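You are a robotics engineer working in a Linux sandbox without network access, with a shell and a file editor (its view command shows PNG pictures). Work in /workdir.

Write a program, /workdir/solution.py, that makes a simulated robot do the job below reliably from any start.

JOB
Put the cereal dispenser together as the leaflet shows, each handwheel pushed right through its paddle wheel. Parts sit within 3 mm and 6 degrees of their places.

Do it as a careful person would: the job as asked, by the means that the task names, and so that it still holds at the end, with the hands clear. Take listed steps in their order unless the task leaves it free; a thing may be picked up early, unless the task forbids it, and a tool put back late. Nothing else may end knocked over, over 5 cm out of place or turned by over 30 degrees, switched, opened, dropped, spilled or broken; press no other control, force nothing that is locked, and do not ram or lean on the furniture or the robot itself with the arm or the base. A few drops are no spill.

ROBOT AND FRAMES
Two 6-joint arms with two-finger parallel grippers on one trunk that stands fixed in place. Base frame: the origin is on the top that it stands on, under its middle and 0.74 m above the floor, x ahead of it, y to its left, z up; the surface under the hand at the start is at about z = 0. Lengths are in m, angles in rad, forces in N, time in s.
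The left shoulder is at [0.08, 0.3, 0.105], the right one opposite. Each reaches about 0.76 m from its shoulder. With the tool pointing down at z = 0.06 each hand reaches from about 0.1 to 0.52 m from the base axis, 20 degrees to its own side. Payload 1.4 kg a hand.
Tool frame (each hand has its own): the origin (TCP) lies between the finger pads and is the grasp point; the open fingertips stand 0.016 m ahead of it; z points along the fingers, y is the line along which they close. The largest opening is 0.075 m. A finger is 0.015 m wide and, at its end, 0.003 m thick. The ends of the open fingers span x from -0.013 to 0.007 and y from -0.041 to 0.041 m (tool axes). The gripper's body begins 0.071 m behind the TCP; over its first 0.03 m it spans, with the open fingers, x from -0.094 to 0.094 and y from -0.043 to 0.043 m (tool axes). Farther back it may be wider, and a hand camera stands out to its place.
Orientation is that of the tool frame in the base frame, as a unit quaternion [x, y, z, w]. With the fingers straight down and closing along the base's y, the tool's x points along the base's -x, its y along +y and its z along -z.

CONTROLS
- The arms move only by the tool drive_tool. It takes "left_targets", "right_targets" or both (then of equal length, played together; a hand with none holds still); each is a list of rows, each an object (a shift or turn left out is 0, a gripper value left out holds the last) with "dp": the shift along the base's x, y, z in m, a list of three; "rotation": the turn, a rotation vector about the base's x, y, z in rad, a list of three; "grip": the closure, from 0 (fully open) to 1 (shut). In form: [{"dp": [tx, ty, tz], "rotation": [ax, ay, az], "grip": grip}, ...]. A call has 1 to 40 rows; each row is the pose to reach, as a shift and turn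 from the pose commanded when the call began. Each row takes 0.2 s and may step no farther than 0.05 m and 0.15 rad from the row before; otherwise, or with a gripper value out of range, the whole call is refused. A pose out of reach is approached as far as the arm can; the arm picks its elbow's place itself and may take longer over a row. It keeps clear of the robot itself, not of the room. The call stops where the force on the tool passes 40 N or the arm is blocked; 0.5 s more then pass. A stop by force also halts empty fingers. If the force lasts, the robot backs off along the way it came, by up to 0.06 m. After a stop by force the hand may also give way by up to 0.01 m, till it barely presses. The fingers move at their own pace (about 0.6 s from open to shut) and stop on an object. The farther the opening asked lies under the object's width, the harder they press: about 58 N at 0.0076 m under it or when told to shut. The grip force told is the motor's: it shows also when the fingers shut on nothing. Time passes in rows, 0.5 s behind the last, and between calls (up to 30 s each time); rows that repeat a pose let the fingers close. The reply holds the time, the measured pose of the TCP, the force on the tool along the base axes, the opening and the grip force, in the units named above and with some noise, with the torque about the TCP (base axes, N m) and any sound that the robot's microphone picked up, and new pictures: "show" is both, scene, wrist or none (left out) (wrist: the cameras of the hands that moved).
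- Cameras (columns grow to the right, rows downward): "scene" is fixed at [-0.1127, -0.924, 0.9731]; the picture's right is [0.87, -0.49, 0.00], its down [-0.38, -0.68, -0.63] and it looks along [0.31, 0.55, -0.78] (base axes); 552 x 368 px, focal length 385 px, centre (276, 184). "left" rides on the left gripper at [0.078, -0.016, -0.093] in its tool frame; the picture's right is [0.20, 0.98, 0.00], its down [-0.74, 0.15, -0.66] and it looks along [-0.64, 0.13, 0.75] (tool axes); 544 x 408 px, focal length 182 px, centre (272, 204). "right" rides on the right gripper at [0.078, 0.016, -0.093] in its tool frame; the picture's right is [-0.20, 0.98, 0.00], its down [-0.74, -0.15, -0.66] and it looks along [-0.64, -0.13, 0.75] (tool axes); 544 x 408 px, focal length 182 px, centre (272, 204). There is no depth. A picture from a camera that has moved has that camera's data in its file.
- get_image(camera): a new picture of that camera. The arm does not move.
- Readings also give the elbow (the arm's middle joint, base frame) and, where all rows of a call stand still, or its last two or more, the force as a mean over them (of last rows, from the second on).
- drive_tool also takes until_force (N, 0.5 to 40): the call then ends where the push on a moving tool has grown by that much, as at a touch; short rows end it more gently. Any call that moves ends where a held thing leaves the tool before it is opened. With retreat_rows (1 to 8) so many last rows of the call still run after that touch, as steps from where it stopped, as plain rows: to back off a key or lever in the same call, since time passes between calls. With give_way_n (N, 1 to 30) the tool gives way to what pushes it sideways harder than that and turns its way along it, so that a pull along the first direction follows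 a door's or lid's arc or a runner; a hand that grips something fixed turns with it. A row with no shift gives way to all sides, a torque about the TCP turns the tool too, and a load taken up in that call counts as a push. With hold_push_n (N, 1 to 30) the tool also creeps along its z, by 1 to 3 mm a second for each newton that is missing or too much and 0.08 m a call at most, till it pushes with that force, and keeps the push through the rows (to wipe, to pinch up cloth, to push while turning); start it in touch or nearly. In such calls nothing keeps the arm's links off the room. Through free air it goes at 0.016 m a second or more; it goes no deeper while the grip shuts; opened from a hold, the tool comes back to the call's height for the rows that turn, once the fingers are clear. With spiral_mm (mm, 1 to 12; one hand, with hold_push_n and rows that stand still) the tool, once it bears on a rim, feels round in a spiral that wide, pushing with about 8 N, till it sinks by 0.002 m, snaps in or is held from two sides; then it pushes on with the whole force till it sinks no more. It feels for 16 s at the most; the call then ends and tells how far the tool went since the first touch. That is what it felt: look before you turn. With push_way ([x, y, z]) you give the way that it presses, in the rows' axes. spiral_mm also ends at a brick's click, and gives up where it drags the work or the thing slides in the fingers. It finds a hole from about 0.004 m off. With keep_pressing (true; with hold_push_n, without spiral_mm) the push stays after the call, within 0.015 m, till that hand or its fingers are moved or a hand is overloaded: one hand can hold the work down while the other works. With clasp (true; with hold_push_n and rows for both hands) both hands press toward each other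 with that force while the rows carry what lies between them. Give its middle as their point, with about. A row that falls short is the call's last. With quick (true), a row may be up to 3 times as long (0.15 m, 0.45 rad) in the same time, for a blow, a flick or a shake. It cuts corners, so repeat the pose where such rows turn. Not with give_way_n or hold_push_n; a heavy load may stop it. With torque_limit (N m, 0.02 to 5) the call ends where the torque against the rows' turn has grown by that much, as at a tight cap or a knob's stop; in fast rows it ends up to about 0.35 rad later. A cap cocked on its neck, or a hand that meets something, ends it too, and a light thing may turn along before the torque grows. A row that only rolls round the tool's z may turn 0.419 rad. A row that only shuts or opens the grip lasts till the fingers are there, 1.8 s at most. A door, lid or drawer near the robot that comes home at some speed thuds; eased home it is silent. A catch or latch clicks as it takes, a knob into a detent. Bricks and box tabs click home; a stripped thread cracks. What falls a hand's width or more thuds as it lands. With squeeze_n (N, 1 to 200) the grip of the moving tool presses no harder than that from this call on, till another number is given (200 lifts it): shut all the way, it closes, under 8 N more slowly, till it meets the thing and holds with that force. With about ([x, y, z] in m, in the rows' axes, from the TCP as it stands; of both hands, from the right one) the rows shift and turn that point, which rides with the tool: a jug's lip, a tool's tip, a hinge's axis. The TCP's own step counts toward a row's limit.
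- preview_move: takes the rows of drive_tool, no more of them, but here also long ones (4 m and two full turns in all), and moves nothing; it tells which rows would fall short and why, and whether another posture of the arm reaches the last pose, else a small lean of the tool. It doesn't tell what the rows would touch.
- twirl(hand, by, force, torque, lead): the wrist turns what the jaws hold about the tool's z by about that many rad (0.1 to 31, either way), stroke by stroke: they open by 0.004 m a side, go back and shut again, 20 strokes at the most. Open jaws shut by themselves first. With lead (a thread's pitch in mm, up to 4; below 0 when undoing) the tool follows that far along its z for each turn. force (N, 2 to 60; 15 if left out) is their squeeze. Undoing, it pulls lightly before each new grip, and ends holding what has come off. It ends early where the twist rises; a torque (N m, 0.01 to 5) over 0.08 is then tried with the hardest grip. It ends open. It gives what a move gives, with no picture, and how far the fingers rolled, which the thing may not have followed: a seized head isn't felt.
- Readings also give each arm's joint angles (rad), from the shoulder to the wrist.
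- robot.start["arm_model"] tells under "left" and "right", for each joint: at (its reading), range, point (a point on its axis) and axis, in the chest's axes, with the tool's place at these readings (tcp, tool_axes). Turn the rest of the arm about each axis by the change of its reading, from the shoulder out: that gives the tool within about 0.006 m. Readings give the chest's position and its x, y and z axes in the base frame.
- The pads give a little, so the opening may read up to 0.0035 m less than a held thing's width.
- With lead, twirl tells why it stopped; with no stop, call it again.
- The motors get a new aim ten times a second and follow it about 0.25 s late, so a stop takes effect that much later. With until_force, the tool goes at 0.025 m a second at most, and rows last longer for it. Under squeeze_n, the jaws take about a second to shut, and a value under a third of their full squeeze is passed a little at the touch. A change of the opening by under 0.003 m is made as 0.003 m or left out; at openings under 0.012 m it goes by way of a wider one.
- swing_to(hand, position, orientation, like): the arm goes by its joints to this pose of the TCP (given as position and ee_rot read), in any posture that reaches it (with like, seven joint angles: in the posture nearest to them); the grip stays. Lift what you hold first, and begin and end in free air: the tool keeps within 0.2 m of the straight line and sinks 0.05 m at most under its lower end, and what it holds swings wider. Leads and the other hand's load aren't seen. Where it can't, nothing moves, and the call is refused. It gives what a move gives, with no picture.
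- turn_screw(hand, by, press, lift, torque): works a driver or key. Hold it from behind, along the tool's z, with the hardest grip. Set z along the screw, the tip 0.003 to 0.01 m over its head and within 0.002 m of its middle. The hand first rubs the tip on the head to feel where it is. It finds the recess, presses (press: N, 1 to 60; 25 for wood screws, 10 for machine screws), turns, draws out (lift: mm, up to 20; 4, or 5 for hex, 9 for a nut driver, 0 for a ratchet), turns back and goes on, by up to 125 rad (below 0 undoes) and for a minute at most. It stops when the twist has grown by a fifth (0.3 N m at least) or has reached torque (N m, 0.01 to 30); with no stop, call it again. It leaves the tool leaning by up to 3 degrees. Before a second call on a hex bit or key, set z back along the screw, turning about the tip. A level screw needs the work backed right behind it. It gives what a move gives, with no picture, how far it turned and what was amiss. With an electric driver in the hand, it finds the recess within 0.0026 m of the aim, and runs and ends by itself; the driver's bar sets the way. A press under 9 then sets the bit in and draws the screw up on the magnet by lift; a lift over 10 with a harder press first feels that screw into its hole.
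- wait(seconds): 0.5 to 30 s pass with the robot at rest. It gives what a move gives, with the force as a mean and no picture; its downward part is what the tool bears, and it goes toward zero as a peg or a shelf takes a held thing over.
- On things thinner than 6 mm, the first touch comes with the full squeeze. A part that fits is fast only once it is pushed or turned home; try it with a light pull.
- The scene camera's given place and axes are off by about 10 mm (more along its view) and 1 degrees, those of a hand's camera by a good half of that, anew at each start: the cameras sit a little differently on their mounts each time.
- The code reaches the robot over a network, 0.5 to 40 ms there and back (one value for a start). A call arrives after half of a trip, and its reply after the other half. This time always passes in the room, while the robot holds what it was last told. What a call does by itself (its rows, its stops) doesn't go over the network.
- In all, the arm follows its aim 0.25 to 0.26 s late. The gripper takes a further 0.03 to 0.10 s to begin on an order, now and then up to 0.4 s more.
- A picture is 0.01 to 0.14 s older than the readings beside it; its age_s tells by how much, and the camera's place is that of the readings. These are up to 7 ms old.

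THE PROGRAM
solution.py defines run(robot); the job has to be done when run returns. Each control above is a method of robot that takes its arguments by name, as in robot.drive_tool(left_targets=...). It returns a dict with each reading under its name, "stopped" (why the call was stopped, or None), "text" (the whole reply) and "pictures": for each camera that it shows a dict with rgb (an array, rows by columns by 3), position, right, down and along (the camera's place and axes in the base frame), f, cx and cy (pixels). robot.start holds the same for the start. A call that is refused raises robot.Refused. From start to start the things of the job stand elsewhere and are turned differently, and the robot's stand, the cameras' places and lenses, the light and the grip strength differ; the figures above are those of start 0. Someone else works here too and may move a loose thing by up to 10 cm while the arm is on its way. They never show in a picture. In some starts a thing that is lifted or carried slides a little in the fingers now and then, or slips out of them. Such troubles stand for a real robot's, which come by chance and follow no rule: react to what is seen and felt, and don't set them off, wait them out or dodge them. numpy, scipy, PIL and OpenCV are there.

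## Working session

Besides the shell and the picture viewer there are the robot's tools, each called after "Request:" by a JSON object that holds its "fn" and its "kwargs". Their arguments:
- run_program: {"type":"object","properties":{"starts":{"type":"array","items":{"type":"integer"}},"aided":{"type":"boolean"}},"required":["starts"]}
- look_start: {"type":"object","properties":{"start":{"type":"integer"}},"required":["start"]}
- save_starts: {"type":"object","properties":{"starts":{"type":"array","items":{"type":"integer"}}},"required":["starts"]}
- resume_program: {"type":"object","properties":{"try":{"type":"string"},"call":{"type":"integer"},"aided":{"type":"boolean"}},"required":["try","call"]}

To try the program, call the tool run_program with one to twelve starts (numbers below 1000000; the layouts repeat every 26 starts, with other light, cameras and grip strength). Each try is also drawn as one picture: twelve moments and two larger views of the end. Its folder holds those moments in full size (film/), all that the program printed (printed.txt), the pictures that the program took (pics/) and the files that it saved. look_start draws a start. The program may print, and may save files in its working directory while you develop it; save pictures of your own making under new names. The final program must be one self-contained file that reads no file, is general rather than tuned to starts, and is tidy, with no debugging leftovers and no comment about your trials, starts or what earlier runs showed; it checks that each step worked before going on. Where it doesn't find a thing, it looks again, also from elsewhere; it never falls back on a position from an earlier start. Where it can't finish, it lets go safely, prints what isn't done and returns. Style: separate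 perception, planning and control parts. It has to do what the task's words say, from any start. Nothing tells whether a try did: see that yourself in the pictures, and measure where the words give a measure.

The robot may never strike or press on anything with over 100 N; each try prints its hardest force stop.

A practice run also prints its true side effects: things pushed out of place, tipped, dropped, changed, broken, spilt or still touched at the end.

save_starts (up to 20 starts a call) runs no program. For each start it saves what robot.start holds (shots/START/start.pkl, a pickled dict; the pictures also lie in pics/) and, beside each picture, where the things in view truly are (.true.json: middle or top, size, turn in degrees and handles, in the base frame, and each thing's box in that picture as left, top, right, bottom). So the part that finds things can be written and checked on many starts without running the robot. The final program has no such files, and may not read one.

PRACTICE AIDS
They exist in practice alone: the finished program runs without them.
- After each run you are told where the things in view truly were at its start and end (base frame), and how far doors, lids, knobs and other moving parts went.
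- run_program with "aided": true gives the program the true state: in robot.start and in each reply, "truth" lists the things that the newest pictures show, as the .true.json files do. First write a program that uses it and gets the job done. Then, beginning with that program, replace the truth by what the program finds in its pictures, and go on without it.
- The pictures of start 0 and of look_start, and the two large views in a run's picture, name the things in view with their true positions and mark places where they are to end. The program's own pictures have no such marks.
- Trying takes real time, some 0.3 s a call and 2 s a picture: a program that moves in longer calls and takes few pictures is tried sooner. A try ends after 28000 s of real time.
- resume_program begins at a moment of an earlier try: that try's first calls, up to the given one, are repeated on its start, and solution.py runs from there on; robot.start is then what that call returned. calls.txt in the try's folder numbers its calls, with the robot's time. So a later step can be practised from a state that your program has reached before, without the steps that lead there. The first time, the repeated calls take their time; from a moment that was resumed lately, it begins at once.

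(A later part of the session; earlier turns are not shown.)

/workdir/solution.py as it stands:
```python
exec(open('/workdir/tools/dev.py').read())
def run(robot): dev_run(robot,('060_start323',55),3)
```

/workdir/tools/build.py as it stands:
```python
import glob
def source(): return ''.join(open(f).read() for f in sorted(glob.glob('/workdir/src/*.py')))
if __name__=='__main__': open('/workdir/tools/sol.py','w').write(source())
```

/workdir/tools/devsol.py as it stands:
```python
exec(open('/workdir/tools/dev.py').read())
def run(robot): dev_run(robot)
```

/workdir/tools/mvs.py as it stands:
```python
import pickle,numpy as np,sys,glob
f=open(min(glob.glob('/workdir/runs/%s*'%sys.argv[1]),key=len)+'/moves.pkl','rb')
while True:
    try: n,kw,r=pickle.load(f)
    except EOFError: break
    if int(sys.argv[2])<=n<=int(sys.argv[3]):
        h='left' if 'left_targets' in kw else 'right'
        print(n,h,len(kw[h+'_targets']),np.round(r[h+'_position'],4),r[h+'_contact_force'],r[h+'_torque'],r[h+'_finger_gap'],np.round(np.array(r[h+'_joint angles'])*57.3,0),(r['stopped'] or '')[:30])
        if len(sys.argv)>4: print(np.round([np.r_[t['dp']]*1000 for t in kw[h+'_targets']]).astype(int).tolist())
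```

```bash
cd /workdir; cut -c1-175 runs/068_start323/log.txt | grep -v misfit | head -70; python3 tools/mvs.py 068_start323 62 85 2>&1 | cut -c1-170 | head -40
```

```text
 55     0 CHECKPOINT 
 55     0 MOVE stand right 0.7 [ 0.31 -0.18] [ 57.  -2. 113.  58. 107.  58.] [ 47.  11.  99.  55. 104.  45.] plan 0s
 57   122  look right  st 0.56/291
 59   126  look right  st 0.52/799
 60   132   glide err [ 0.6 -2.4  3.3] [-0.4 -0.8  0.1] F [0.6, 0.9, 0.4]
 61   135   glide err [ 0.1 -1.2  0.6] [-0.  -0.2 -0. ] F [-0.3, 0.4, -0.3]
 62   136   grip 0 -> 17.8
 63   137   glide err [-0.2  0.2 -0. ] [-0.1  0.  -0.1] F [-1.0, 0.3, -0.3]
 64   137  look right  st 0.52/641
 78   154   glide err [-0.8 -4.2  0.5] [-0.9  0.2 -0.2] F [-16.9, -6.0, -2.6]
 79   154  look right  st 0.52/626
 81   156   grip 30 -> 29.9
 82   163   glide err [-0.6 -0.8  0. ] [-0.  -0.  -0.1] F [-1.6, -1.9, -1.7]
 83   163  look right  st 0.51/800
 83   163   DONE stand  T [ 0. -0. 65.] yaw 0 tilt 0 z [0.0, 0.13] bel [ 0. -0.  2.] st [0.291, -0.195]
 83   163 CHECKPOINT 
 83   163 MOVE tray right 0.2 seat [-61.  21. 102.  55.  90. -62.] [ 37.   0. 123.  56.  89. -51.] plan 8s
 85   177  look right  tr 0.66/211
 87   182  look right  tr 0.62/287
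 88   188   glide err [ 0.1  1.4 -0.2] [0.4 0.1 0. ] F [0.8, -0.6, -0.3]
 89   188   grip 0 -> 2.2
 90   192   glide err [-0.4  1.5 -1.9] [ 0.6  0.3 -0. ] F [-0.5, 0.2, -1.9]
 91   192  look right  tr 0.75/211
 93   199  look scene 
 94   199  look right  st 0.53/289 tr 0.82/211
 96   203  look right  st 0.61/208 tr 0.82/211
 98   210   glide err [ 0.1 -0.7 -0.4] [ 0.1  0.4 -0.1] F [-0.2, 0.8, -1.3]
 99   210  look right  tr 0.79/211
100   213   glide err [ 0.9 -0.2  0.1] [-0.7 -0.1 -0.4] F [2.6, 2.5, -0.5]
101   216   glide err [-1.  -1.3  0.2] [-0.1 -0.4 -0.1] F [-2.8, -0.8, -3.1]
102   218   glide err [-3.9  3.   2.1] [ 0.7  0.3 -0.3] F [-1.9, 0.0, -0.2]
103   221   glide err [2.7 4.8 4.3] [ 1.7 -1.1  0.5] F [-2.7, -1.0, 2.6]
104   224   glide err [3.5 3.7 8. ] [ 1.6 -0.8  0.1] F [3.2, -1.7, 5.0]
105   224  look right  tr 0.76/211
106   226   glide err [-0.2 -0.6 -0. ] [ 0.2 -0.1 -0.1] F [0.9, 0.8, -0.9]
107   229   glide err [ 0.3 -0.  -0.1] [-0.5 -0.1 -0.1] F [-0.1, -0.3, -0.8]
108   229  look right  tr 0.80/211
109   232   glide err [ 0.2  0.8 -0.6] [-0.2  0.1 -0.4] F [2.2, 1.0, 0.4]
110   235   glide err [-0.1  1.1  0.5] [-0.1  0.2 -0.1] F [2.8, 1.1, 0.5]
111   238   glide err [-4.8 -3.3  1.2] [-0.4  0.6 -0.1] F [-3.6, -1.2, -1.6]
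112   240   glide err [-4.1 -2.3  0.2] [-0.3  0.4 -0.1] F [-1.7, -2.1, -1.9]
113   243   glide err [-3.  -0.2  5.2] [0.3 0.9 0.3] F [2.4, -0.6, 4.2]
114   243  look right  tr 0.76/211
116   245   grip 16 -> 15.2
117   248   glide err [1.2 0.1 0.2] [ 0.4 -0.4 -0.1] F [0.1, -0.6, -0.5]
118   248  look right  tr 0.71/204
120   252  look right  tr 0.75/157
121   258   glide err [-6.  -1.3 -2. ] [-0.3  1.6  0.1] F [0.0, 1.3, -1.4]
122   264   glide err [ 3.5  1.8 -0.1] [ 0.1 -0.9  0.3] F [-0.4, 0.1, 0.2]
123   270   glide err [ 0.5  0.7 -0.8] [-0.   0.3  0.3] F [0.4, 0.1, -1.1]
124   270  look right  tr 0.82/158
126   276  look right  tr 0.69/218
128   287   glide err [ 0.1 -3.7 -0.8] [-1.3 -0.  -0.2] F [1.0, -0.9, -0.9]
130   301   glide err [0.2 4.7 0. ] [ 0.9  0.2 -0.3] F [-0.5, 0.3, 0.4]
132   311   glide err [ 0.1 -0.3  0.8] [-0.1 -0.2  0. ] F [-0.7, -0.7, -0.8]
133   311  look right  tr 0.68/220
135   317  look right  tr 0.75/160
136   322   glide err [-5.6  0.1 -0.6] [0.3 1.8 0.2] F [-1.4, 0.0, 0.2]
137   328   glide err [ 3.8  1.1 -1.2] [-0.1 -0.4  0.3] F [2.7, 0.0, -0.9]
138   333   glide err [0.9 0.2 0.5] [0.1 0.  0.2] F [-0.6, -0.5, 0.5]
139   333  look right  tr 0.79/158
139   333   verify tr True 0.19
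139   333   DONE tray [ 0.4 -0.8  0.2  0.1 -0.2  0. ] T [ 1.1 -0.9 26. ] yaw 180 tilt 0 z [0.016, 0.036] bel [-1.  0.  0.] st [0.291, -0.195]
139   333 CHECKPOINT 
139   333 MOVE bridge left 9.1 [0.1 0.1] [  0.  -8. 135.  42.  86. -18.] [ 75. -11. 137.  48.  99.  65.] plan 1s
142   344  look left  br 0.68/417
144   348  look left  br 0.67/536
145   352   glide err [0.4 0.3 0.8] [ 0.1 -0.4 -0.1] F [-0.1, 0.2, 0.9]
146   353   grip 0 -> 35.4
147   356   glide err [-2.8 -0.5 -5.9] [ 0.1  1.2 -0. ] F [0.7, 0.2, -2.2]
62 right 1 [ 0.2282 -0.0865  0.0894] [-0.4, 0.0, -0.4] [0.15, -0.1, -0.08] 0.0178 [ 55.  -2.   0. 114.  60. 108.  59.] 
63 right 5 [ 0.228  -0.0863  0.0894] [-1.0, 0.3, -0.3] [-0.37, 0.0, -0.17] 0.0178 [ 55.  -2.   0. 114.  60. 108.  59.] 
65 right 3 [ 0.2285 -0.0862  0.0893] [-7.0, -1.7, -0.1] [-0.26, -0.67, -0.27] 0.0178 [ 55.  -2.   0. 114.  61. 108.  59.] 
66 right 3 [ 0.232  -0.0859  0.0915] [-12.3, -2.8, -0.6] [0.16, -0.64, -0.47] 0.0178 [ 53.  -0.   0. 111.  62. 105.  58.] 
67 right 3 [ 0.2324 -0.0855  0.0916] [-12.8, -4.8, 0.6] [0.51, -0.64, -0.58] 0.0178 [ 53.   0.   0. 111.  62. 105.  58.] 
68 right 3 [ 0.2331 -0.085   0.0919] [-14.3, -5.0, 0.5] [0.73, -0.49, -0.75] 0.0178 [ 53.   0.   0. 111.  62. 105.  58.] 
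69 right 3 [ 0.2335 -0.0847  0.0918] [-15.9, -5.4, 2.2] [0.78, -0.41, -0.96] 0.0178 [ 53.   0.   0. 111.  62. 105.  57.] 
70 right 3 [ 0.2338 -0.0846  0.0919] [-18.5, -5.9, 3.5] [0.86, -0.26, -1.14] 0.0178 [ 53.   0.   0. 111.  62. 105.  57.] 
71 right 3 [ 0.2342 -0.0843  0.0919] [-17.7, -2.9, 3.4] [0.71, 0.01, -1.28] 0.0178 [ 53.   0.   0. 111.  62. 105.  57.] 
72 right 3 [ 0.2528 -0.0807  0.0896] [-17.1, -3.8, 0.1] [0.67, 0.08, -1.57] 0.0187 [ 51.   2.   0. 109.  60. 107.  56.] 
73 right 3 [ 0.2648 -0.0798  0.089 ] [-17.1, -5.5, -0.7] [0.83, 0.3, -1.33] 0.0189 [ 50.   3.   0. 109.  58. 108.  54.] 
74 right 3 [ 0.2767 -0.0785  0.0886] [-16.6, -6.0, -1.1] [0.93, 0.18, -1.32] 0.0189 [ 49.   5.   0. 107.  58. 108.  52.] 
75 right 3 [ 0.2872 -0.077   0.0885] [-16.5, -7.5, -3.9] [1.22, 0.24, -1.12] 0.0187 [ 48.   7.   0. 105.  57. 108.  50.] 
76 right 3 [ 0.2948 -0.0759  0.0884] [-16.0, -5.2, -4.0] [0.86, -0.19, -1.24] 0.0187 [ 47.   8.   0. 104.  57. 108.  49.] 
77 right 3 [ 0.3015 -0.0755  0.0883] [-16.8, -6.6, -3.8] [0.75, -0.26, -1.21] 0.0185 [ 46.   9.   0. 102.  57. 107.  48.] 
78 right 3 [ 0.3066 -0.0744  0.0893] [-16.9, -6.0, -2.6] [0.67, -0.19, -1.3] 0.0185 [ 45.  10.   0. 100.  58. 106.  47.] 
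80 right 4 [ 0.3036 -0.0757  0.0888] [-1.3, -2.7, -1.5] [0.39, 0.01, -0.18] 0.018 [ 45.  10.   0. 101.  59. 106.  48.] 
81 right 1 [ 0.3033 -0.076   0.0889] [-1.5, -1.0, -0.5] [0.0, 0.02, -0.09] 0.0299 [ 45.  10.   0. 101.  59. 106.  47.] 
82 right 30 [ 0.3028 -0.0768  0.1543] [-1.6, -1.9, -1.7] [0.01, 0.0, 0.02] 0.0299 [ 45.  10.   0.  86.  74. 106.  47.] 
84 right 26 [ 0.1816 -0.6239  0.1263] [0.2, 0.8, 2.3] [0.08, 0.0, -0.07] 0.0299 [-63.  13.   0.  89.  69.  91. -59.] 
```

```bash
cd /workdir; python3 tools/build.py; cp tools/devsol.py solution.py; rm -rf old/src068; cp -r src old/src068; df -h /workdir | tail -1
```

```text
/dev/vda        252G   17G   65G  21% /
```

Request:
{"fn": "run_program", "kwargs": {"starts": [321,323,325,326,327,328,329,330,331,332,333,335], "aided": true}}

```text
start 321: the program ran to its end; ended at 1390 s after 599 calls; force stops 0; side effects: none; picture: runs/069_start321/film.png
truly, at the start (base frame, m): dispenser stand middle [0.276, -0.305, 0.065], turned -83.0 degrees; crumb tray middle [0.268, -0.764, 0.01], turned -4.0 degrees; dispenser bridge middle [0.261, 0.179, 0.006], turned -10.0 degrees; dispenser chute middle [0.126, -0.081, 0.033], turned -122.0 degrees; paddle wheel middle [0.243, -0.068, 0.019], turned -78.0 degrees; orange handwheel middle [0.217, 0.062, 0.017], turned -90.0 degrees; cereal hopper middle [0.338, -0.093, 0.065], turned -89.0 degrees; orange hopper lid middle [0.342, 0.032, 0.016], turned -90.0 degrees; dispenser chute middle [0.123, -0.519, 0.033], turned -70.0 degrees; paddle wheel middle [0.129, -0.612, 0.019], turned -95.0 degrees; green handwheel middle [0.217, -0.662, 0.017], turned -90.0 degrees; cereal hopper middle [0.325, -0.515, 0.065], turned -90.0 degrees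; green hopper lid middle [0.326, -0.645, 0.016], turned -88.0 degrees; dispenser leaflet middle [0.601, 0.101, 0.133], turned -91.0 degrees; card deck middle [0.585, 0.62, 0.01], turned -83.0 degrees
truly, at the end (base frame, m): dispenser stand middle [0.329, -0.343, 0.065], turned -81.0 degrees; crumb tray middle [0.328, -0.344, 0.026], turned -81.0 degrees; dispenser bridge middle [0.33, -0.344, 0.116], turned -81.0 degrees; dispenser chute middle [0.321, -0.284, 0.139], turned 99.0 degrees; orange handwheel middle [0.311, -0.286, 0.157], turned -80.0 degrees; cereal hopper middle [0.322, -0.284, 0.231], turned -81.0 degrees; orange hopper lid middle [0.322, -0.285, 0.305], turned -81.0 degrees; dispenser chute middle [0.339, -0.403, 0.139], turned 100.0 degrees; green handwheel middle [0.328, -0.404, 0.157], turned -82.0 degrees; cereal hopper middle [0.339, -0.402, 0.231], turned 10.0 degrees; green hopper lid middle [0.34, -0.403, 0.305], turned -80.0 degrees
The dispenser is put together.

start 323: the program ran to its end; ended at 1250 s after 569 calls; force stops 0; side effects: none; picture: runs/069_start323/film.png
truly, at the start (base frame, m): dispenser stand middle [0.212, -0.204, 0.065], turned -95.0 degrees; crumb tray middle [0.162, -0.656, 0.01], turned -2.0 degrees; dispenser bridge middle [0.286, 0.292, 0.006], turned -21.0 degrees; dispenser chute middle [0.166, -0.004, 0.033], turned -111.0 degrees; orange handwheel middle [0.217, 0.162, 0.017], turned -90.0 degrees; cereal hopper middle [0.414, -0.05, 0.065], turned -89.0 degrees; orange hopper lid middle [0.381, 0.12, 0.016], turned -116.0 degrees; dispenser chute middle [0.123, -0.422, 0.033], turned -109.0 degrees; paddle wheel middle [0.219, -0.49, 0.019], turned -93.0 degrees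; green handwheel middle [0.217, -0.562, 0.017], turned -90.0 degrees; cereal hopper middle [0.437, -0.297, 0.065], turned -84.0 degrees; green hopper lid middle [0.342, -0.445, 0.016], turned -57.0 degrees; dispenser leaflet middle [0.588, 0.128, 0.133], turned -89.0 degrees
truly, at the end (base frame, m): dispenser stand middle [0.294, -0.196, 0.065], turned -92.0 degrees; crumb tray middle [0.293, -0.196, 0.026], turned 88.0 degrees; dispenser bridge middle [0.294, -0.196, 0.116], turned -92.0 degrees; dispenser chute middle [0.296, -0.137, 0.139], turned -92.0 degrees; paddle wheel middle [0.296, -0.137, 0.157], turned -92.0 degrees; orange handwheel middle [0.285, -0.137, 0.157], turned -98.0 degrees; cereal hopper middle [0.296, -0.137, 0.231], turned -93.0 degrees; orange hopper lid middle [0.295, -0.137, 0.305], turned -93.0 degrees; dispenser chute middle [0.293, -0.256, 0.139], turned -92.0 degrees; paddle wheel middle [0.292, -0.257, 0.157], turned -91.0 degrees; green handwheel middle [0.282, -0.256, 0.157], turned -90.0 degrees; cereal hopper middle [0.293, -0.257, 0.231], turned -92.0 degrees; green hopper lid middle [0.293, -0.256, 0.305], turned -2.0 degrees
The dispenser is put together.

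start 325: the program ran to its end; ended at 1567 s after 660 calls; force stops 0; side effects: none; picture: runs/069_start325/film.png
truly, at the start (base frame, m): dispenser stand middle [0.272, -0.201, 0.065], turned -77.0 degrees; crumb tray middle [0.195, -0.693, 0.01], turned 15.0 degrees; dispenser bridge middle [0.312, 0.284, 0.006], turned 0.0 degrees; dispenser chute middle [0.192, -0.001, 0.033], turned -91.0 degrees; paddle wheel middle [0.114, 0.021, 0.019], turned -63.0 degrees; orange handwheel middle [0.217, 0.162, 0.017], turned -90.0 degrees; cereal hopper middle [0.33, 0.021, 0.065], turned -99.0 degrees; orange hopper lid middle [0.337, 0.154, 0.016], turned -98.0 degrees; dispenser chute middle [0.167, -0.409, 0.033], turned -102.0 degrees; paddle wheel middle [0.192, -0.501, 0.019], turned -101.0 degrees; green handwheel middle [0.217, -0.562, 0.017], turned -90.0 degrees; cereal hopper middle [0.334, -0.431, 0.065], turned -90.0 degrees; green hopper lid middle [0.406, -0.557, 0.016], turned -110.0 degrees; dispenser leaflet middle [0.599, 0.208, 0.133], turned -87.0 degrees
truly, at the end (base frame, m): dispenser stand middle [0.296, -0.198, 0.065], turned -78.0 degrees; crumb tray middle [0.295, -0.199, 0.026], turned 102.0 degrees; dispenser bridge middle [0.296, -0.198, 0.116], turned 102.0 degrees; dispenser chute middle [0.308, -0.257, 0.139], turned -79.0 degrees; paddle wheel middle [0.285, -0.138, 0.157], turned -78.0 degrees; orange handwheel middle [0.274, -0.14, 0.157], turned 108.0 degrees; cereal hopper middle [0.307, -0.257, 0.231], turned -79.0 degrees; orange hopper lid middle [0.285, -0.138, 0.305], turned -77.0 degrees; dispenser chute middle [0.284, -0.138, 0.139], turned 102.0 degrees; paddle wheel middle [0.307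, -0.257, 0.157], turned -79.0 degrees; green handwheel middle [0.297, -0.258, 0.157], turned -78.0 degrees; cereal hopper middle [0.284, -0.138, 0.231], turned -77.0 degrees; green hopper lid middle [0.307, -0.258, 0.305], turned -79.0 degrees
The dispenser is put together.

start 326: the program ran to its end; ended at 1356 s after 638 calls; force stops 0; side effects: none; picture: runs/069_start326/film.png
truly, at the start (base frame, m): dispenser stand middle [0.256, -0.302, 0.065], turned -97.0 degrees; crumb tray middle [0.29, -0.78, 0.01], turned 13.0 degrees; dispenser bridge middle [0.293, 0.2, 0.006], turned 19.0 degrees; dispenser chute middle [0.153, -0.095, 0.033], turned -83.0 degrees; paddle wheel middle [0.22, 0.0, 0.019], turned -86.0 degrees; orange handwheel middle [0.217, 0.062, 0.017], turned -90.0 degrees; cereal hopper middle [0.401, -0.102, 0.065], turned -86.0 degrees; orange hopper lid middle [0.333, 0.043, 0.016], turned -77.0 degrees; dispenser chute middle [0.115, -0.431, 0.033], turned -91.0 degrees; paddle wheel middle [0.258, -0.496, 0.019], turned -82.0 degrees; green handwheel middle [0.217, -0.662, 0.017], turned -90.0 degrees; cereal hopper middle [0.435, -0.452, 0.065], turned -126.0 degrees; green hopper lid middle [0.366, -0.614, 0.016], turned -70.0 degrees; dispenser leaflet middle [0.591, 0.09, 0.133], turned -85.0 degrees; card deck middle [0.585, 0.62, 0.01], turned -83.0 degrees
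truly, at the end (base frame, m): dispenser stand middle [0.322, -0.244, 0.065], turned -98.0 degrees; crumb tray middle [0.321, -0.245, 0.026], turned -98.0 degrees; dispenser bridge middle [0.323, -0.244, 0.116], turned 82.0 degrees; dispenser chute middle [0.331, -0.184, 0.139], turned -97.0 degrees; paddle wheel middle [0.332, -0.184, 0.157], turned -96.0 degrees; orange handwheel middle [0.321, -0.183, 0.157], turned -102.0 degrees; cereal hopper middle [0.332, -0.184, 0.231], turned -97.0 degrees; orange hopper lid middle [0.332, -0.185, 0.305], turned -97.0 degrees; dispenser chute middle [0.315, -0.303, 0.139], turned -98.0 degrees; paddle wheel middle [0.314, -0.303, 0.157], turned -98.0 degrees; green handwheel middle [0.304, -0.302, 0.157], turned -97.0 degrees; cereal hopper middle [0.315, -0.304, 0.231], turned 172.0 degrees; green hopper lid middle [0.316, -0.303, 0.305], turned -8.0 degrees
The dispenser is put together.

start 327: the program ran to its end; ended at 1137 s after 515 calls; force stops 0; side effects: none; picture: runs/069_start327/film.png
truly, at the start (base frame, m): dispenser stand middle [0.241, -0.302, 0.065], turned -87.0 degrees; crumb tray middle [0.219, -0.791, 0.01], turned 17.0 degrees; dispenser bridge middle [0.255, 0.199, 0.006], turned 3.0 degrees; dispenser chute middle [0.144, -0.09, 0.033], turned -100.0 degrees; paddle wheel middle [0.252, -0.041, 0.019], turned -105.0 degrees; orange handwheel middle [0.217, 0.062, 0.017], turned -90.0 degrees; cereal hopper middle [0.426, -0.166, 0.065], turned -89.0 degrees; orange hopper lid middle [0.386, -0.01, 0.016], turned -123.0 degrees; dispenser chute middle [0.289, -0.491, 0.033], turned -93.0 degrees; paddle wheel middle [0.111, -0.585, 0.019], turned -107.0 degrees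; green handwheel middle [0.217, -0.662, 0.017], turned -90.0 degrees; cereal hopper middle [0.413, -0.464, 0.065], turned -117.0 degrees; green hopper lid middle [0.411, -0.632, 0.016], turned -83.0 degrees; dispenser leaflet middle [0.604, 0.043, 0.133], turned -88.0 degrees; card deck middle [0.585, 0.62, 0.01], turned -83.0 degrees
truly, at the end (base frame, m): dispenser stand middle [0.313, -0.249, 0.065], turned -86.0 degrees; crumb tray middle [0.313, -0.25, 0.026], turned 94.0 degrees; dispenser bridge middle [0.314, -0.25, 0.116], turned -85.0 degrees; dispenser chute middle [0.308, -0.19, 0.139], turned -84.0 degrees; paddle wheel middle [0.309, -0.19, 0.157], turned -84.0 degrees; orange handwheel middle [0.298, -0.191, 0.157], turned -90.0 degrees; cereal hopper middle [0.309, -0.189, 0.231], turned -84.0 degrees; orange hopper lid middle [0.309, -0.19, 0.305], turned -84.0 degrees; dispenser chute middle [0.319, -0.31, 0.139], turned -85.0 degrees; paddle wheel middle [0.319, -0.31, 0.157], turned -86.0 degrees; green handwheel middle [0.309, -0.311, 0.157], turned -85.0 degrees; cereal hopper middle [0.319, -0.31, 0.231], turned -86.0 degrees; green hopper lid middle [0.319, -0.31, 0.305], turned 4.0 degrees
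The dispenser is put together.

start 328: the program ran to its end; ended at 1140 s after 530 calls; force stops 1, the hardest at 40 N; side effects: none; picture: runs/069_start328/film.png
truly, at the start (base frame, m): dispenser stand middle [0.225, -0.295, 0.065], turned -86.0 degrees; crumb tray middle [0.225, -0.808, 0.01], turned 8.0 degrees; dispenser bridge middle [0.238, 0.2, 0.006], turned 3.0 degrees; dispenser chute middle [0.272, -0.103, 0.033], turned -92.0 degrees; paddle wheel middle [0.197, -0.038, 0.019], turned -80.0 degrees; orange handwheel middle [0.217, 0.062, 0.017], turned -90.0 degrees; cereal hopper middle [0.4, -0.1, 0.065], turned -113.0 degrees; orange hopper lid middle [0.371, 0.04, 0.016], turned -77.0 degrees; dispenser chute middle [0.141, -0.502, 0.033], turned -70.0 degrees; paddle wheel middle [0.234, -0.588, 0.019], turned -90.0 degrees; green handwheel middle [0.217, -0.662, 0.017], turned -90.0 degrees; cereal hopper middle [0.387, -0.436, 0.065], turned -87.0 degrees; green hopper lid middle [0.352, -0.657, 0.016], turned -81.0 degrees; dispenser leaflet middle [0.593, 0.032, 0.133], turned -92.0 degrees; card deck middle [0.585, 0.62, 0.01], turned -83.0 degrees
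truly, at the end (base frame, m): dispenser stand middle [0.312, -0.337, 0.065], turned -90.0 degrees; crumb tray middle [0.311, -0.338, 0.026], turned 90.0 degrees; dispenser bridge middle [0.312, -0.338, 0.116], turned -90.0 degrees; dispenser chute middle [0.312, -0.278, 0.139], turned -89.0 degrees; paddle wheel middle [0.311, -0.278, 0.157], turned -89.0 degrees; orange handwheel middle [0.301, -0.279, 0.157], turned -95.0 degrees; cereal hopper middle [0.312, -0.278, 0.231], turned -180.0 degrees; orange hopper lid middle [0.312, -0.278, 0.305], turned -90.0 degrees; dispenser chute middle [0.312, -0.398, 0.139], turned -90.0 degrees; paddle wheel middle [0.312, -0.398, 0.157], turned -90.0 degrees; green handwheel middle [0.302, -0.398, 0.157], turned -91.0 degrees; cereal hopper middle [0.312, -0.398, 0.231], turned -90.0 degrees; green hopper lid middle [0.313, -0.398, 0.305], turned -90.0 degrees
The dispenser is put together.

start 329: the program ran to its end; ended at 1133 s after 509 calls; force stops 0; side effects: none; picture: runs/069_start329/film.png
truly, at the start (base frame, m): dispenser stand middle [0.241, -0.305, 0.065], turned -94.0 degrees; crumb tray middle [0.187, -0.758, 0.01], turned -3.0 degrees; dispenser bridge middle [0.313, 0.204, 0.006], turned 2.0 degrees; dispenser chute middle [0.144, -0.101, 0.033], turned -69.0 degrees; paddle wheel middle [0.225, -0.007, 0.019], turned -90.0 degrees; orange handwheel middle [0.217, 0.062, 0.017], turned -90.0 degrees; cereal hopper middle [0.352, -0.071, 0.065], turned -88.0 degrees; orange hopper lid middle [0.343, 0.048, 0.016], turned -86.0 degrees; dispenser chute middle [0.113, -0.444, 0.033], turned -111.0 degrees; paddle wheel middle [0.185, -0.576, 0.019], turned -91.0 degrees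; green handwheel middle [0.217, -0.662, 0.017], turned -90.0 degrees; cereal hopper middle [0.393, -0.513, 0.065], turned -63.0 degrees; green hopper lid middle [0.384, -0.661, 0.016], turned -102.0 degrees; dispenser leaflet middle [0.585, 0.127, 0.133], turned -87.0 degrees; card deck middle [0.585, 0.62, 0.01], turned -83.0 degrees
truly, at the end (base frame, m): dispenser stand middle [0.322, -0.3, 0.065], turned -96.0 degrees; crumb tray middle [0.321, -0.301, 0.026], turned -96.0 degrees; dispenser bridge middle [0.323, -0.3, 0.116], turned 84.0 degrees; dispenser chute middle [0.33, -0.24, 0.139], turned -95.0 degrees; orange handwheel middle [0.319, -0.239, 0.157], turned -100.0 degrees; cereal hopper middle [0.33, -0.241, 0.231], turned -95.0 degrees; orange hopper lid middle [0.331, -0.241, 0.305], turned -95.0 degrees; dispenser chute middle [0.317, -0.36, 0.139], turned -96.0 degrees; green handwheel middle [0.306, -0.359, 0.157], turned -96.0 degrees; cereal hopper middle [0.316, -0.36, 0.231], turned -7.0 degrees; green hopper lid middle [0.317, -0.361, 0.305], turned -97.0 degrees
The dispenser is put together.

start 330: the program ran to its end; ended at 1229 s after 568 calls; force stops 0; side effects: none; picture: runs/069_start330/film.png
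truly, at the start (base frame, m): dispenser stand middle [0.203, -0.202, 0.065], turned -98.0 degrees; crumb tray middle [0.317, -0.671, 0.01], turned 14.0 degrees; dispenser bridge middle [0.301, 0.292, 0.006], turned -8.0 degrees; dispenser chute middle [0.216, 0.002, 0.033], turned -92.0 degrees; paddle wheel middle [0.266, 0.076, 0.019], turned -74.0 degrees; orange handwheel middle [0.217, 0.162, 0.017], turned -90.0 degrees; cereal hopper middle [0.371, -0.081, 0.065], turned -100.0 degrees; orange hopper lid middle [0.383, 0.119, 0.016], turned -78.0 degrees; dispenser chute middle [0.214, -0.409, 0.033], turned -102.0 degrees; paddle wheel middle [0.109, -0.444, 0.019], turned -113.0 degrees; green handwheel middle [0.217, -0.562, 0.017], turned -90.0 degrees; cereal hopper middle [0.41, -0.338, 0.065], turned -88.0 degrees; green hopper lid middle [0.343, -0.516, 0.016], turned -58.0 degrees; dispenser leaflet middle [0.59, 0.103, 0.133], turned -95.0 degrees
truly, at the end (base frame, m): dispenser stand middle [0.286, -0.215, 0.065], turned -96.0 degrees; crumb tray middle [0.285, -0.215, 0.026], turned 84.0 degrees; dispenser bridge middle [0.287, -0.215, 0.116], turned -96.0 degrees; dispenser chute middle [0.293, -0.156, 0.139], turned -97.0 degrees; paddle wheel middle [0.293, -0.156, 0.157], turned -97.0 degrees; orange handwheel middle [0.282, -0.154, 0.157], turned -102.0 degrees; cereal hopper middle [0.293, -0.156, 0.231], turned -98.0 degrees; orange hopper lid middle [0.293, -0.155, 0.305], turned -98.0 degrees; dispenser chute middle [0.28, -0.275, 0.139], turned -95.0 degrees; paddle wheel middle [0.28, -0.275, 0.157], turned -95.0 degrees; green handwheel middle [0.27, -0.274, 0.157], turned -95.0 degrees; cereal hopper middle [0.28, -0.276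, 0.231], turned -94.0 degrees; green hopper lid middle [0.28, -0.276, 0.305], turned -4.0 degrees
The dispenser is put together.

start 331: the program ran to its end; ended at 1214 s after 545 calls; force stops 0; side effects: none; picture: runs/069_start331/film.png
truly, at the start (base frame, m): dispenser stand middle [0.218, -0.192, 0.065], turned -88.0 degrees; crumb tray middle [0.272, -0.694, 0.01], turned -27.0 degrees; dispenser bridge middle [0.282, 0.272, 0.006], turned 7.0 degrees; dispenser chute middle [0.2, 0.014, 0.033], turned -97.0 degrees; paddle wheel middle [0.137, 0.1, 0.019], turned -86.0 degrees; orange handwheel middle [0.217, 0.162, 0.017], turned -90.0 degrees; cereal hopper middle [0.364, -0.02, 0.065], turned -81.0 degrees; orange hopper lid middle [0.392, 0.125, 0.016], turned -86.0 degrees; dispenser chute middle [0.248, -0.392, 0.033], turned -82.0 degrees; paddle wheel middle [0.163, -0.395, 0.019], turned -77.0 degrees; green handwheel middle [0.217, -0.562, 0.017], turned -90.0 degrees; cereal hopper middle [0.371, -0.38, 0.065], turned -107.0 degrees; green hopper lid middle [0.356, -0.518, 0.016], turned -79.0 degrees; dispenser leaflet middle [0.585, 0.17, 0.133], turned -86.0 degrees
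truly, at the end (base frame, m): dispenser stand middle [0.305, -0.161, 0.065], turned -85.0 degrees; crumb tray middle [0.304, -0.162, 0.026], turned 95.0 degrees; dispenser bridge middle [0.305, -0.161, 0.116], turned 95.0 degrees; dispenser chute middle [0.3, -0.101, 0.139], turned -84.0 degrees; paddle wheel middle [0.301, -0.101, 0.157], turned -84.0 degrees; orange handwheel middle [0.29, -0.102, 0.157], turned 102.0 degrees; cereal hopper middle [0.301, -0.101, 0.231], turned -84.0 degrees; orange hopper lid middle [0.301, -0.101, 0.305], turned -84.0 degrees; dispenser chute middle [0.311, -0.22, 0.139], turned -85.0 degrees; paddle wheel middle [0.311, -0.221, 0.157], turned -85.0 degrees; green handwheel middle [0.3, -0.221, 0.157], turned -85.0 degrees; cereal hopper middle [0.311, -0.22, 0.231], turned -84.0 degrees; green hopper lid middle [0.31, -0.22, 0.305], turned 6.0 degrees
The dispenser is put together.

start 332: the program ran to its end; ended at 1222 s after 565 calls; force stops 0; side effects: none; picture: runs/069_start332/film.png
truly, at the start (base frame, m): dispenser stand middle [0.271, -0.292, 0.065], turned -88.0 degrees; crumb tray middle [0.269, -0.801, 0.01], turned 37.0 degrees; dispenser bridge middle [0.308, 0.178, 0.006], turned 6.0 degrees; dispenser chute middle [0.143, -0.145, 0.033], turned -90.0 degrees; paddle wheel middle [0.11, -0.012, 0.019], turned -58.0 degrees; orange handwheel middle [0.217, 0.062, 0.017], turned -90.0 degrees; cereal hopper middle [0.316, -0.077, 0.065], turned -86.0 degrees; orange hopper lid middle [0.385, 0.044, 0.016], turned -92.0 degrees; dispenser chute middle [0.14, -0.403, 0.033], turned -69.0 degrees; paddle wheel middle [0.175, -0.554, 0.019], turned -89.0 degrees; green handwheel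 middle [0.217, -0.662, 0.017], turned -90.0 degrees; cereal hopper middle [0.412, -0.465, 0.065], turned -90.0 degrees; green hopper lid middle [0.418, -0.618, 0.016], turned -116.0 degrees; dispenser leaflet middle [0.592, 0.012, 0.133], turned -87.0 degrees; card deck middle [0.585, 0.62, 0.01], turned -83.0 degrees
truly, at the end (base frame, m): dispenser stand middle [0.31, -0.244, 0.065], turned -89.0 degrees; crumb tray middle [0.309, -0.245, 0.026], turned 91.0 degrees; dispenser bridge middle [0.31, -0.244, 0.116], turned 91.0 degrees; dispenser chute middle [0.309, -0.184, 0.139], turned -90.0 degrees; paddle wheel middle [0.309, -0.184, 0.157], turned -90.0 degrees; orange handwheel middle [0.298, -0.184, 0.157], turned -90.0 degrees; cereal hopper middle [0.309, -0.183, 0.231], turned -90.0 degrees; orange hopper lid middle [0.31, -0.184, 0.305], turned -91.0 degrees; dispenser chute middle [0.312, -0.304, 0.139], turned -87.0 degrees; paddle wheel middle [0.312, -0.303, 0.157], turned -87.0 degrees; green handwheel middle [0.301, -0.304, 0.157], turned -86.0 degrees; cereal hopper middle [0.312, -0.304, 0.231], turned -86.0 degrees; green hopper lid middle [0.312, -0.304, 0.305], turned -86.0 degrees
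The dispenser is put together.

start 333: the program ran to its end; ended at 1193 s after 534 calls; force stops 0; side effects: none; picture: runs/069_start333/film.png
truly, at the start (base frame, m): dispenser stand middle [0.237, -0.205, 0.065], turned -85.0 degrees; crumb tray middle [0.152, -0.697, 0.01], turned 16.0 degrees; dispenser bridge middle [0.328, 0.289, 0.006], turned -21.0 degrees; dispenser chute middle [0.152, -0.001, 0.033], turned -117.0 degrees; paddle wheel middle [0.103, 0.086, 0.019], turned -107.0 degrees; orange handwheel middle [0.217, 0.162, 0.017], turned -90.0 degrees; cereal hopper middle [0.392, 0.004, 0.065], turned -59.0 degrees; orange hopper lid middle [0.33, 0.14, 0.016], turned -91.0 degrees; dispenser chute middle [0.137, -0.418, 0.033], turned -72.0 degrees; paddle wheel middle [0.156, -0.499, 0.019], turned -107.0 degrees; green handwheel middle [0.217, -0.562, 0.017], turned -90.0 degrees; cereal hopper middle [0.447, -0.335, 0.065], turned -99.0 degrees; green hopper lid middle [0.367, -0.503, 0.016], turned -69.0 degrees; dispenser leaflet middle [0.598, 0.132, 0.133], turned -88.0 degrees
truly, at the end (base frame, m): dispenser stand middle [0.282, -0.178, 0.065], turned -77.0 degrees; crumb tray middle [0.281, -0.179, 0.026], turned -77.0 degrees; dispenser bridge middle [0.283, -0.179, 0.116], turned 103.0 degrees; dispenser chute middle [0.269, -0.12, 0.139], turned -77.0 degrees; paddle wheel middle [0.268, -0.12, 0.157], turned 102.0 degrees; orange handwheel middle [0.258, -0.122, 0.157], turned 103.0 degrees; cereal hopper middle [0.269, -0.12, 0.231], turned -78.0 degrees; orange hopper lid middle [0.269, -0.12, 0.305], turned -168.0 degrees; dispenser chute middle [0.296, -0.237, 0.139], turned -77.0 degrees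; paddle wheel middle [0.295, -0.238, 0.157], turned -77.0 degrees; green handwheel middle [0.285, -0.24, 0.157], turned -77.0 degrees; cereal hopper middle [0.295, -0.237, 0.231], turned -78.0 degrees; green hopper lid middle [0.295, -0.237, 0.305], turned 12.0 degrees
The dispenser is put together.

start 335: the program ran to its end; ended at 1589 s after 686 calls; force stops 0; side effects: none; picture: runs/069_start335/film.png
truly, at the start (base frame, m): dispenser stand middle [0.205, -0.201, 0.065], turned -84.0 degrees; crumb tray middle [0.374, -0.677, 0.01], turned 12.0 degrees; dispenser bridge middle [0.28, 0.289, 0.006], turned -10.0 degrees; dispenser chute middle [0.236, 0.001, 0.033], turned -78.0 degrees; paddle wheel middle [0.149, -0.006, 0.019], turned -72.0 degrees; orange handwheel middle [0.217, 0.162, 0.017], turned -90.0 degrees; cereal hopper middle [0.369, -0.091, 0.065], turned -86.0 degrees; orange hopper lid middle [0.386, 0.044, 0.016], turned -117.0 degrees; dispenser chute middle [0.159, -0.402, 0.033], turned -91.0 degrees; paddle wheel middle [0.22, -0.494, 0.019], turned -113.0 degrees; green handwheel middle [0.217, -0.562, 0.017], turned -90.0 degrees; cereal hopper middle [0.371, -0.298, 0.065], turned -102.0 degrees; green hopper lid middle [0.352, -0.45, 0.016], turned -93.0 degrees; dispenser leaflet middle [0.583, 0.108, 0.133], turned -88.0 degrees
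truly, at the end (base frame, m): dispenser stand middle [0.278, -0.182, 0.065], turned -81.0 degrees; crumb tray middle [0.277, -0.182, 0.026], turned 99.0 degrees; dispenser bridge middle [0.278, -0.181, 0.116], turned 99.0 degrees; dispenser chute middle [0.269, -0.122, 0.139], turned -81.0 degrees; paddle wheel middle [0.269, -0.122, 0.157], turned -81.0 degrees; orange handwheel middle [0.258, -0.124, 0.157], turned 104.0 degrees; cereal hopper middle [0.269, -0.123, 0.231], turned -81.0 degrees; orange hopper lid middle [0.269, -0.123, 0.305], turned -81.0 degrees; dispenser chute middle [0.288, -0.24, 0.139], turned -80.0 degrees; paddle wheel middle [0.289, -0.239, 0.157], turned -80.0 degrees; green handwheel middle [0.278, -0.241, 0.157], turned -80.0 degrees; cereal hopper middle [0.288, -0.24, 0.231], turned -80.0 degrees; green hopper lid middle [0.289, -0.24, 0.305], turned -80.0 degrees
The dispenser is put together.
```

```bash
cd /workdir; cat tools/sm; for d in runs/069_start*; do echo "== $d"; grep -E "TROUBLE|TEXT|LOST|STOPPING" $d/log.txt | cut -c1-170; grep " END " $d/log.txt | awk '{printf "%s%s%s%s ", $4,$5,$6,$7}' | cut -c1-330; echo; done
```

```text
#!/bin/bash
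# sm run : one summary per start
for d in /workdir/runs/$1*; do echo "== $(basename $d) $(tail -1 $d/log.txt | cut -c1-10)"; python3 - $d <<'P'
import sys,re
out=[];end=[]
for l in open(sys.argv[1]+'/log.txt'):
    w=l.split()
    if len(w)<3: continue
    if w[2]=='MOVE':
        m=re.match(r'.*MOVE (.*) (left|right) \S+ (seat)?',l); out.append(''.join(x[0] for x in m[1].split()) if ' ' in m[1] else m[1][:2]); out[-1]+=('' if m[3] else '>')+m[2][0].upper()
    elif w[2] in('TROUBLE','STOPPING'): out.append('\n  !%s %s\n '%(w[0],l.split(w[2])[1].split(' T [')[0].strip()[:100]))
    elif w[2]=='FINISHED': out.append('FIN')
    elif w[2]=='END':
        v=[float(x) for x in l.split('[')[1].split(']')[0].split()]; e=sum(x*x for x in v)**.5; end.append('%s%.1f'%(w[3],e)+('/'+w[-1] if float(w[-1])>.7 else ''))
txt=' '.join(out).split('\n'); res=[]; last=None; n=0
for t in txt:
    key=re.sub(r'!\d+ ','',t).strip()
    if t.strip().startswith('!'):
        if key==last: n+=1; res[-1]=first+' x%d'%(n+1); continue
        last=key; n=0; first=t; res.append(t)
    elif len(t.split())>1 or not res: res.append(t); last=None
print(' '+'\n'.join(res)); print('  END',' '.join(end))
P
grep -v "^Trying" $d/printed.txt | tail -3 | cut -c1-200; done
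== runs/069_start321
 33    74 TROUBLE the hopper does not come down on the table T [ 384.4 -241.6   73. ] yaw -8 tilt 2 z [0.006, 0.14] bel [ 4.  3. 23.] st [0.276, -0.305]
140   345 LOST paddle wheel right [ 140. -615.   18.] T [ 234.4 -239.6   19. ] yaw -14 tilt 90 z [0.0, 0.038] bel [ 2.  1. -1.] st [0.329, -0.343]
399   964 TROUBLE the green handwheel does not go in T [ 60.3 -15.6 160. ] yaw 1 tilt 87 z [0.136, 0.183] bel [ -0. -65.  -1.] st [0.329, -0.343]
tr[0.8-1.1 br[1.10.80. ch[0.51.30. ch[0.80.50. pawh[120.7-0.5-0. pawh[0.7-0.5 orha[0.91.3 grha[0.1-0.3 ho[0.62.30. ho[-0.20.60. orli[1.62.2 grli[1.1.5 

== runs/069_start323
100   210   TEXT stopped in row 10 (right hand): the held thing left the tool; the commanded pose is now the measured one stopped in row 10 (right hand): the held thing l
100   210 TROUBLE the right arm stopped in row 10 (right hand): the held thing left the tool; the commanded pose is now the measured one T [-15.2  35.5 162. ] yaw 182 til
tr[0.-1. br[0.0.0.] ch[1.-0.1 ch[-0.1.10. pawh[1.-0.1 pawh[1.0.1 orha[1.4-0.9 grha[0.40.3 ho[1.-0.1 ho[1.1.10. orli[1.-1.1 grli[-0.1.1-0. 

== runs/069_start325
 89   231 LOST hopper left [247.  21.  65.] T [-203.3  106.5   65. ] yaw -22 tilt 0 z [0.0, 0.13] bel [-22. -84.  -1.] st [0.272, -0.201]
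110   290 LOST chute right [ 247. -484.   33.] T [ 179.  -149.1   33. ] yaw -25 tilt 0 z [0.0, 0.066] bel [87. 58.  1.] st [0.272, -0.201]
tr[0.8-1.2 br[0.0.0.] ch[-1.20.70. ch[0.2-0.5 pawh[-1.1.7-0. pawh[-0.-1.5-0. orha[-1.30.7-0. grha[-1.1-1.3-0. ho[-1.20.70. ho[-0.-1.50. orli[-1.1.7-0. grli[1.-1.7 

== runs/069_start326
555  1180 TROUBLE the orange lid does not sit right T [-62.9  -4.8 312. ] yaw 3 tilt 0 z [0.296, 0.328] bel [ 0.  1. -2.] st [0.322, -0.244]
tr[1.1-0.9 br[-0.11.0. ch[-0.70.60. ch[-0.61.30. pawh[-0.81.6-0. pawh[-0.50.3-0. orha[-0.30.7-0. grha[-0.10.4-0. ho[-0.81.60. ho[0.41.40. orli[0.21.7 grli[-0.72.3-0. 

== runs/069_start327
tr[1.-0.1 br[1.10.90. ch[0.8-0.9 ch[1.31.70. pawh[0.90.1 pawh[1.31.7 orha[1.1-0.7 grha[1.61.9 ho[-0.10.20. ho[1.31.70. orli[0.90.1 grli[1.31.7 

== runs/069_start328
 77   149 TROUBLE the stand has moved T [ 0.  0. 65.] yaw 0 tilt 0 z [0.0, 0.13] bel [ 0. -0.  2.] st [0.253, -0.388]
161   349   TEXT stopped in row 15 (right hand): the force on the tool passed its limit at 40 N (the readings are from after the stop); the commanded pose is now the meas
164   354 TROUBLE the right arm stopped in row 15 (right hand): the force on the tool passed its limit at 40 N (the readings are from after the stop); the commanded pose 
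tr[1.-1. br[1.0.0.] ch[1.0.0.] ch[1.0.0.] pawh[1.-1. pawh[1.0. orha[2.-0.8 grha[1.0.2 ho[1.0.0.] ho[1.0.0.] orli[1.0. grli[1.1. 

== runs/069_start329
 99   226 LOST hopper right [ 394. -513.   64.] T [243.2  29.6  65. ] yaw 29 tilt 0 z [0.0, 0.13] bel [-38.  68.  -0.] st [0.322, -0.3]
tr[1.1-0.9 br[-0.11.0. ch[-0.51.70. ch[0.21.30. pawh[120.30.3-0. pawh[0.30.3 orha[-0.40.8-0. grha[0.30.5 ho[0.51.80. ho[0.30.30. orli[0.42.8 grli[1.21.4 

== runs/069_start330
 40    93 TROUBLE the stand has moved T [ 0.  0. 65.] yaw 0 tilt 0 z [0.0, 0.13] bel [ 0. -0.  2.] st [0.28, -0.204]
tr[0.1-1. br[-0.11.0. ch[0.60.80. ch[0.30.30. pawh[0.60.8 pawh[0.30.3 orha[-0.2-0.2-0. grha[0.30.5 ho[0.60.80. ho[1.30.40. orli[-0.40.7-0. grli[1.30.4 

== runs/069_start331
tr[0.9-1.1 br[0.-0. ch[-0.20.20. ch[-0.70.80. pawh[-0.11.2-0. pawh[0.30.7 orha[-0.10.4-0. grha[-0.7-0.-0. ho[-0.11.20. ho[-0.70.80. orli[-0.11.2-0. grli[-0.8-0.2-0. 

== runs/069_start332
122   293 TROUBLE the bridge cannot be put there as it is held T [-418.     3.3   29. ] yaw 95 tilt 1 z [0.021, 0.036] bel [-0.  5.  0.] st [0.31, -0.244]
339   714 TROUBLE the orange handwheel does not go in T [-62.2 -67.9 157. ] yaw 2 tilt 89 z [0.135, 0.179] bel [  3. -13.   0.] st [0.31, -0.244]
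tr[1.-1. br[0.0.0.] ch[-0.0.0.] ch[0.1.0.] pawh[-0.0.-0.] pawh[-1.1.-0.] orha[-0.2-0.8-0. grha[-0.20.2-0. ho[-1.0.10. ho[0.1.0.] orli[0.1. grli[0.1. 

== runs/069_start333
tr[0.7-1.2 br[1.20.70. ch[0.60.40. ch[0.60.40. pawh[0.3-0.6 pawh[1.4-0.8 orha[0.-0.6 grha[1.1-0.8 ho[0.60.40. ho[0.4-0.6 orli[0.60.4 grli[0.4-0.6 

== runs/069_start335
123   254 LOST paddle wheel right [155.  -8.  19.] T [-194.   -99.9   19. ] yaw 9 tilt 90 z [0.0, 0.038] bel [ 0.  2. -1.] st [0.278, -0.182]
531  1219 TROUBLE the hopper does not go in T [ 63.9   1.  238. ] yaw 1 tilt 1 z [0.172, 0.304] bel [-4.  1. 11.] st [0.278, -0.182]
tr[-0.2-1.-0. br[-1.0.20. ch[-0.70.50. ch[-1.10.80. pawh[-0.70.5-0. pawh[-2.1.9-0. orha[-0.4-0.5-0. grha[-1.71.-0. ho[0.30.30. ho[-1.10.80. orli[0.30.3 grli[-1.1.8-0. 
```

```bash
cd /workdir; tools/sm 069 | cut -c1-260
```

```text
== 069_start321 599  1390 
 ho>R 
  !33 the hopper does not come down on the table
  ho>R st>R trR brR chR chR pwR pwR ohR ghR 
  !399 the green handwheel does not go in
  ghR hoR hoR olR glR FIN
  END tr1.4 br1.4 ch1.4 ch0.9 pawh120.7 pawh0.9 orha1.6 grha0.3 ho2.4 ho0.6 orli2.7 grli1.8
The dispenser is put together.
== 069_start323 569  1250 
 ho>R ho>R st>R trR 
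  !100 the right arm stopped in row 10 (right hand): the held thing left the tool; the commanded pose is no
  ch>R br>L brR chR chR pwR pwR ohL ghR hoR hoR olR glR FIN
  END tr1.0/0.76 br0.0 ch1.0 ch1.1 pawh1.0 pawh1.0 orha1.7 grha0.5 ho1.0 ho1.5 orli1.5 grli1.1
The dispenser is put together.
== 069_start325 660  1567 
 br>L st>R trR brR chR chR pw>R pwR pwR ohL ghR hoR hoR olR glR FIN
  END tr1.4 br0.0 ch1.4 ch0.5 pawh2.0 pawh1.5 orha1.5 grha1.7 ho1.4 ho1.5 orli2.0 grli2.0
The dispenser is put together.
== 069_start326 638  1356 
 ch>R ho>R st>R trR brR chR chR pwR pwR ohL gh>R ghR hoR hoR olR 
  !555 the orange lid does not sit right
  olR glR FIN
  END tr1.4 br1.0 ch0.9 ch1.4 pawh1.8 pawh0.6 orha0.8 grha0.4 ho1.8 ho1.5 orli1.7 grli2.4
The dispenser is put together.
== 069_start327 515  1136 
 ho>R st>R trR br>L brR chR chR pwR pwR oh>L ohL ghR hoR hoR olR glR FIN
  END tr1.0/1.72 br1.4 ch1.2 ch2.1 pawh0.9 pawh2.1 orha1.3 grha2.5 ho0.2 ho2.1 orli0.9 grli2.1
The dispenser is put together.
== 069_start328 530  1140 
 br>L ho>L ho>R st>R 
  !77 the stand has moved
  st>R trR brR 
  !164 the right arm stopped in row 15 (right hand): the force on the tool passed its limit at 40 N (the re
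  brR chR chR pw>R pwR pwR ohL ghR hoR hoR olR glR FIN
  END tr1.4 br1.0 ch1.0 ch1.0 pawh1.4 pawh1.0 orha2.2 grha1.0 ho1.0 ho1.0 orli1.0 grli1.4
The dispenser is put together.
== 069_start329 509  1133 
 ch>R st>R trR br>L brR chR chR pwR pwR ohL ghR hoR hoR olR glR FIN
  END tr1.4 br1.0 ch1.8 ch1.3 pawh120.3 pawh0.4 orha0.9 grha0.6 ho1.9 ho0.4 orli2.8 grli1.8
The dispenser is put together.
== 069_start330 568  1228 
 ho>R st>R 
  !40 the stand has moved
  st>R st>R st>R st>R trR br>L brR chR chR pwR pwR ohL ghR hoR hoR olR glR FIN
  END tr1.0 br1.0 ch1.0 ch0.4 pawh1.0 pawh0.4 orha0.3 grha0.6 ho1.0 ho1.4 orli0.8 grli1.4
The dispenser is put together.
== 069_start331 545  1214 
 ho>R st>R trR br>L brR chR chR pwR pwR ohL gh>R ghR hoR hoR olR glR FIN
  END tr1.4 br0.0 ch0.3 ch1.1 pawh1.2 pawh0.8 orha0.4 grha0.7 ho1.2 ho1.1 orli1.2 grli0.8
The dispenser is put together.
== 069_start332 565  1222 
 ho>R st>R trR brR 
  !122 the bridge cannot be put there as it is held
  br>R brR chR chR pw>R pwR pwR ohL 
  !339 the orange handwheel does not go in
  ohL ghR hoR hoR olR glR FIN
  END tr1.4 br0.0 ch0.0 ch1.0 pawh0.0 pawh1.4 orha0.8 grha0.3 ho1.0 ho1.0 orli1.0 grli1.0
The dispenser is put together.
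== 069_start333 534  1192 
 ch>R ho>R ol>R br>L st>R trR brR chR chR pwR pwR ohL ghR hoR hoR olR glR FIN
  END tr1.4 br1.4 ch0.7 ch0.7 pawh0.7 pawh1.6 orha0.6 grha1.4 ho0.7 ho0.7 orli0.7 grli0.7
The dispenser is put together.
== 069_start335 686  1589 
 ho>R ho>R st>R trR br>L brR chL chR pw>R pwR pwR ohL gh>R ghR ho>R hoR hoR 
  !531 the hopper does not go in
  hoR olR glR FIN
  END tr1.0 br1.0 ch0.9 ch1.4 pawh0.9 pawh2.8 orha0.6 grha2.0 ho0.4 ho1.4 orli0.4 grli2.1
The dispenser is put together.
```

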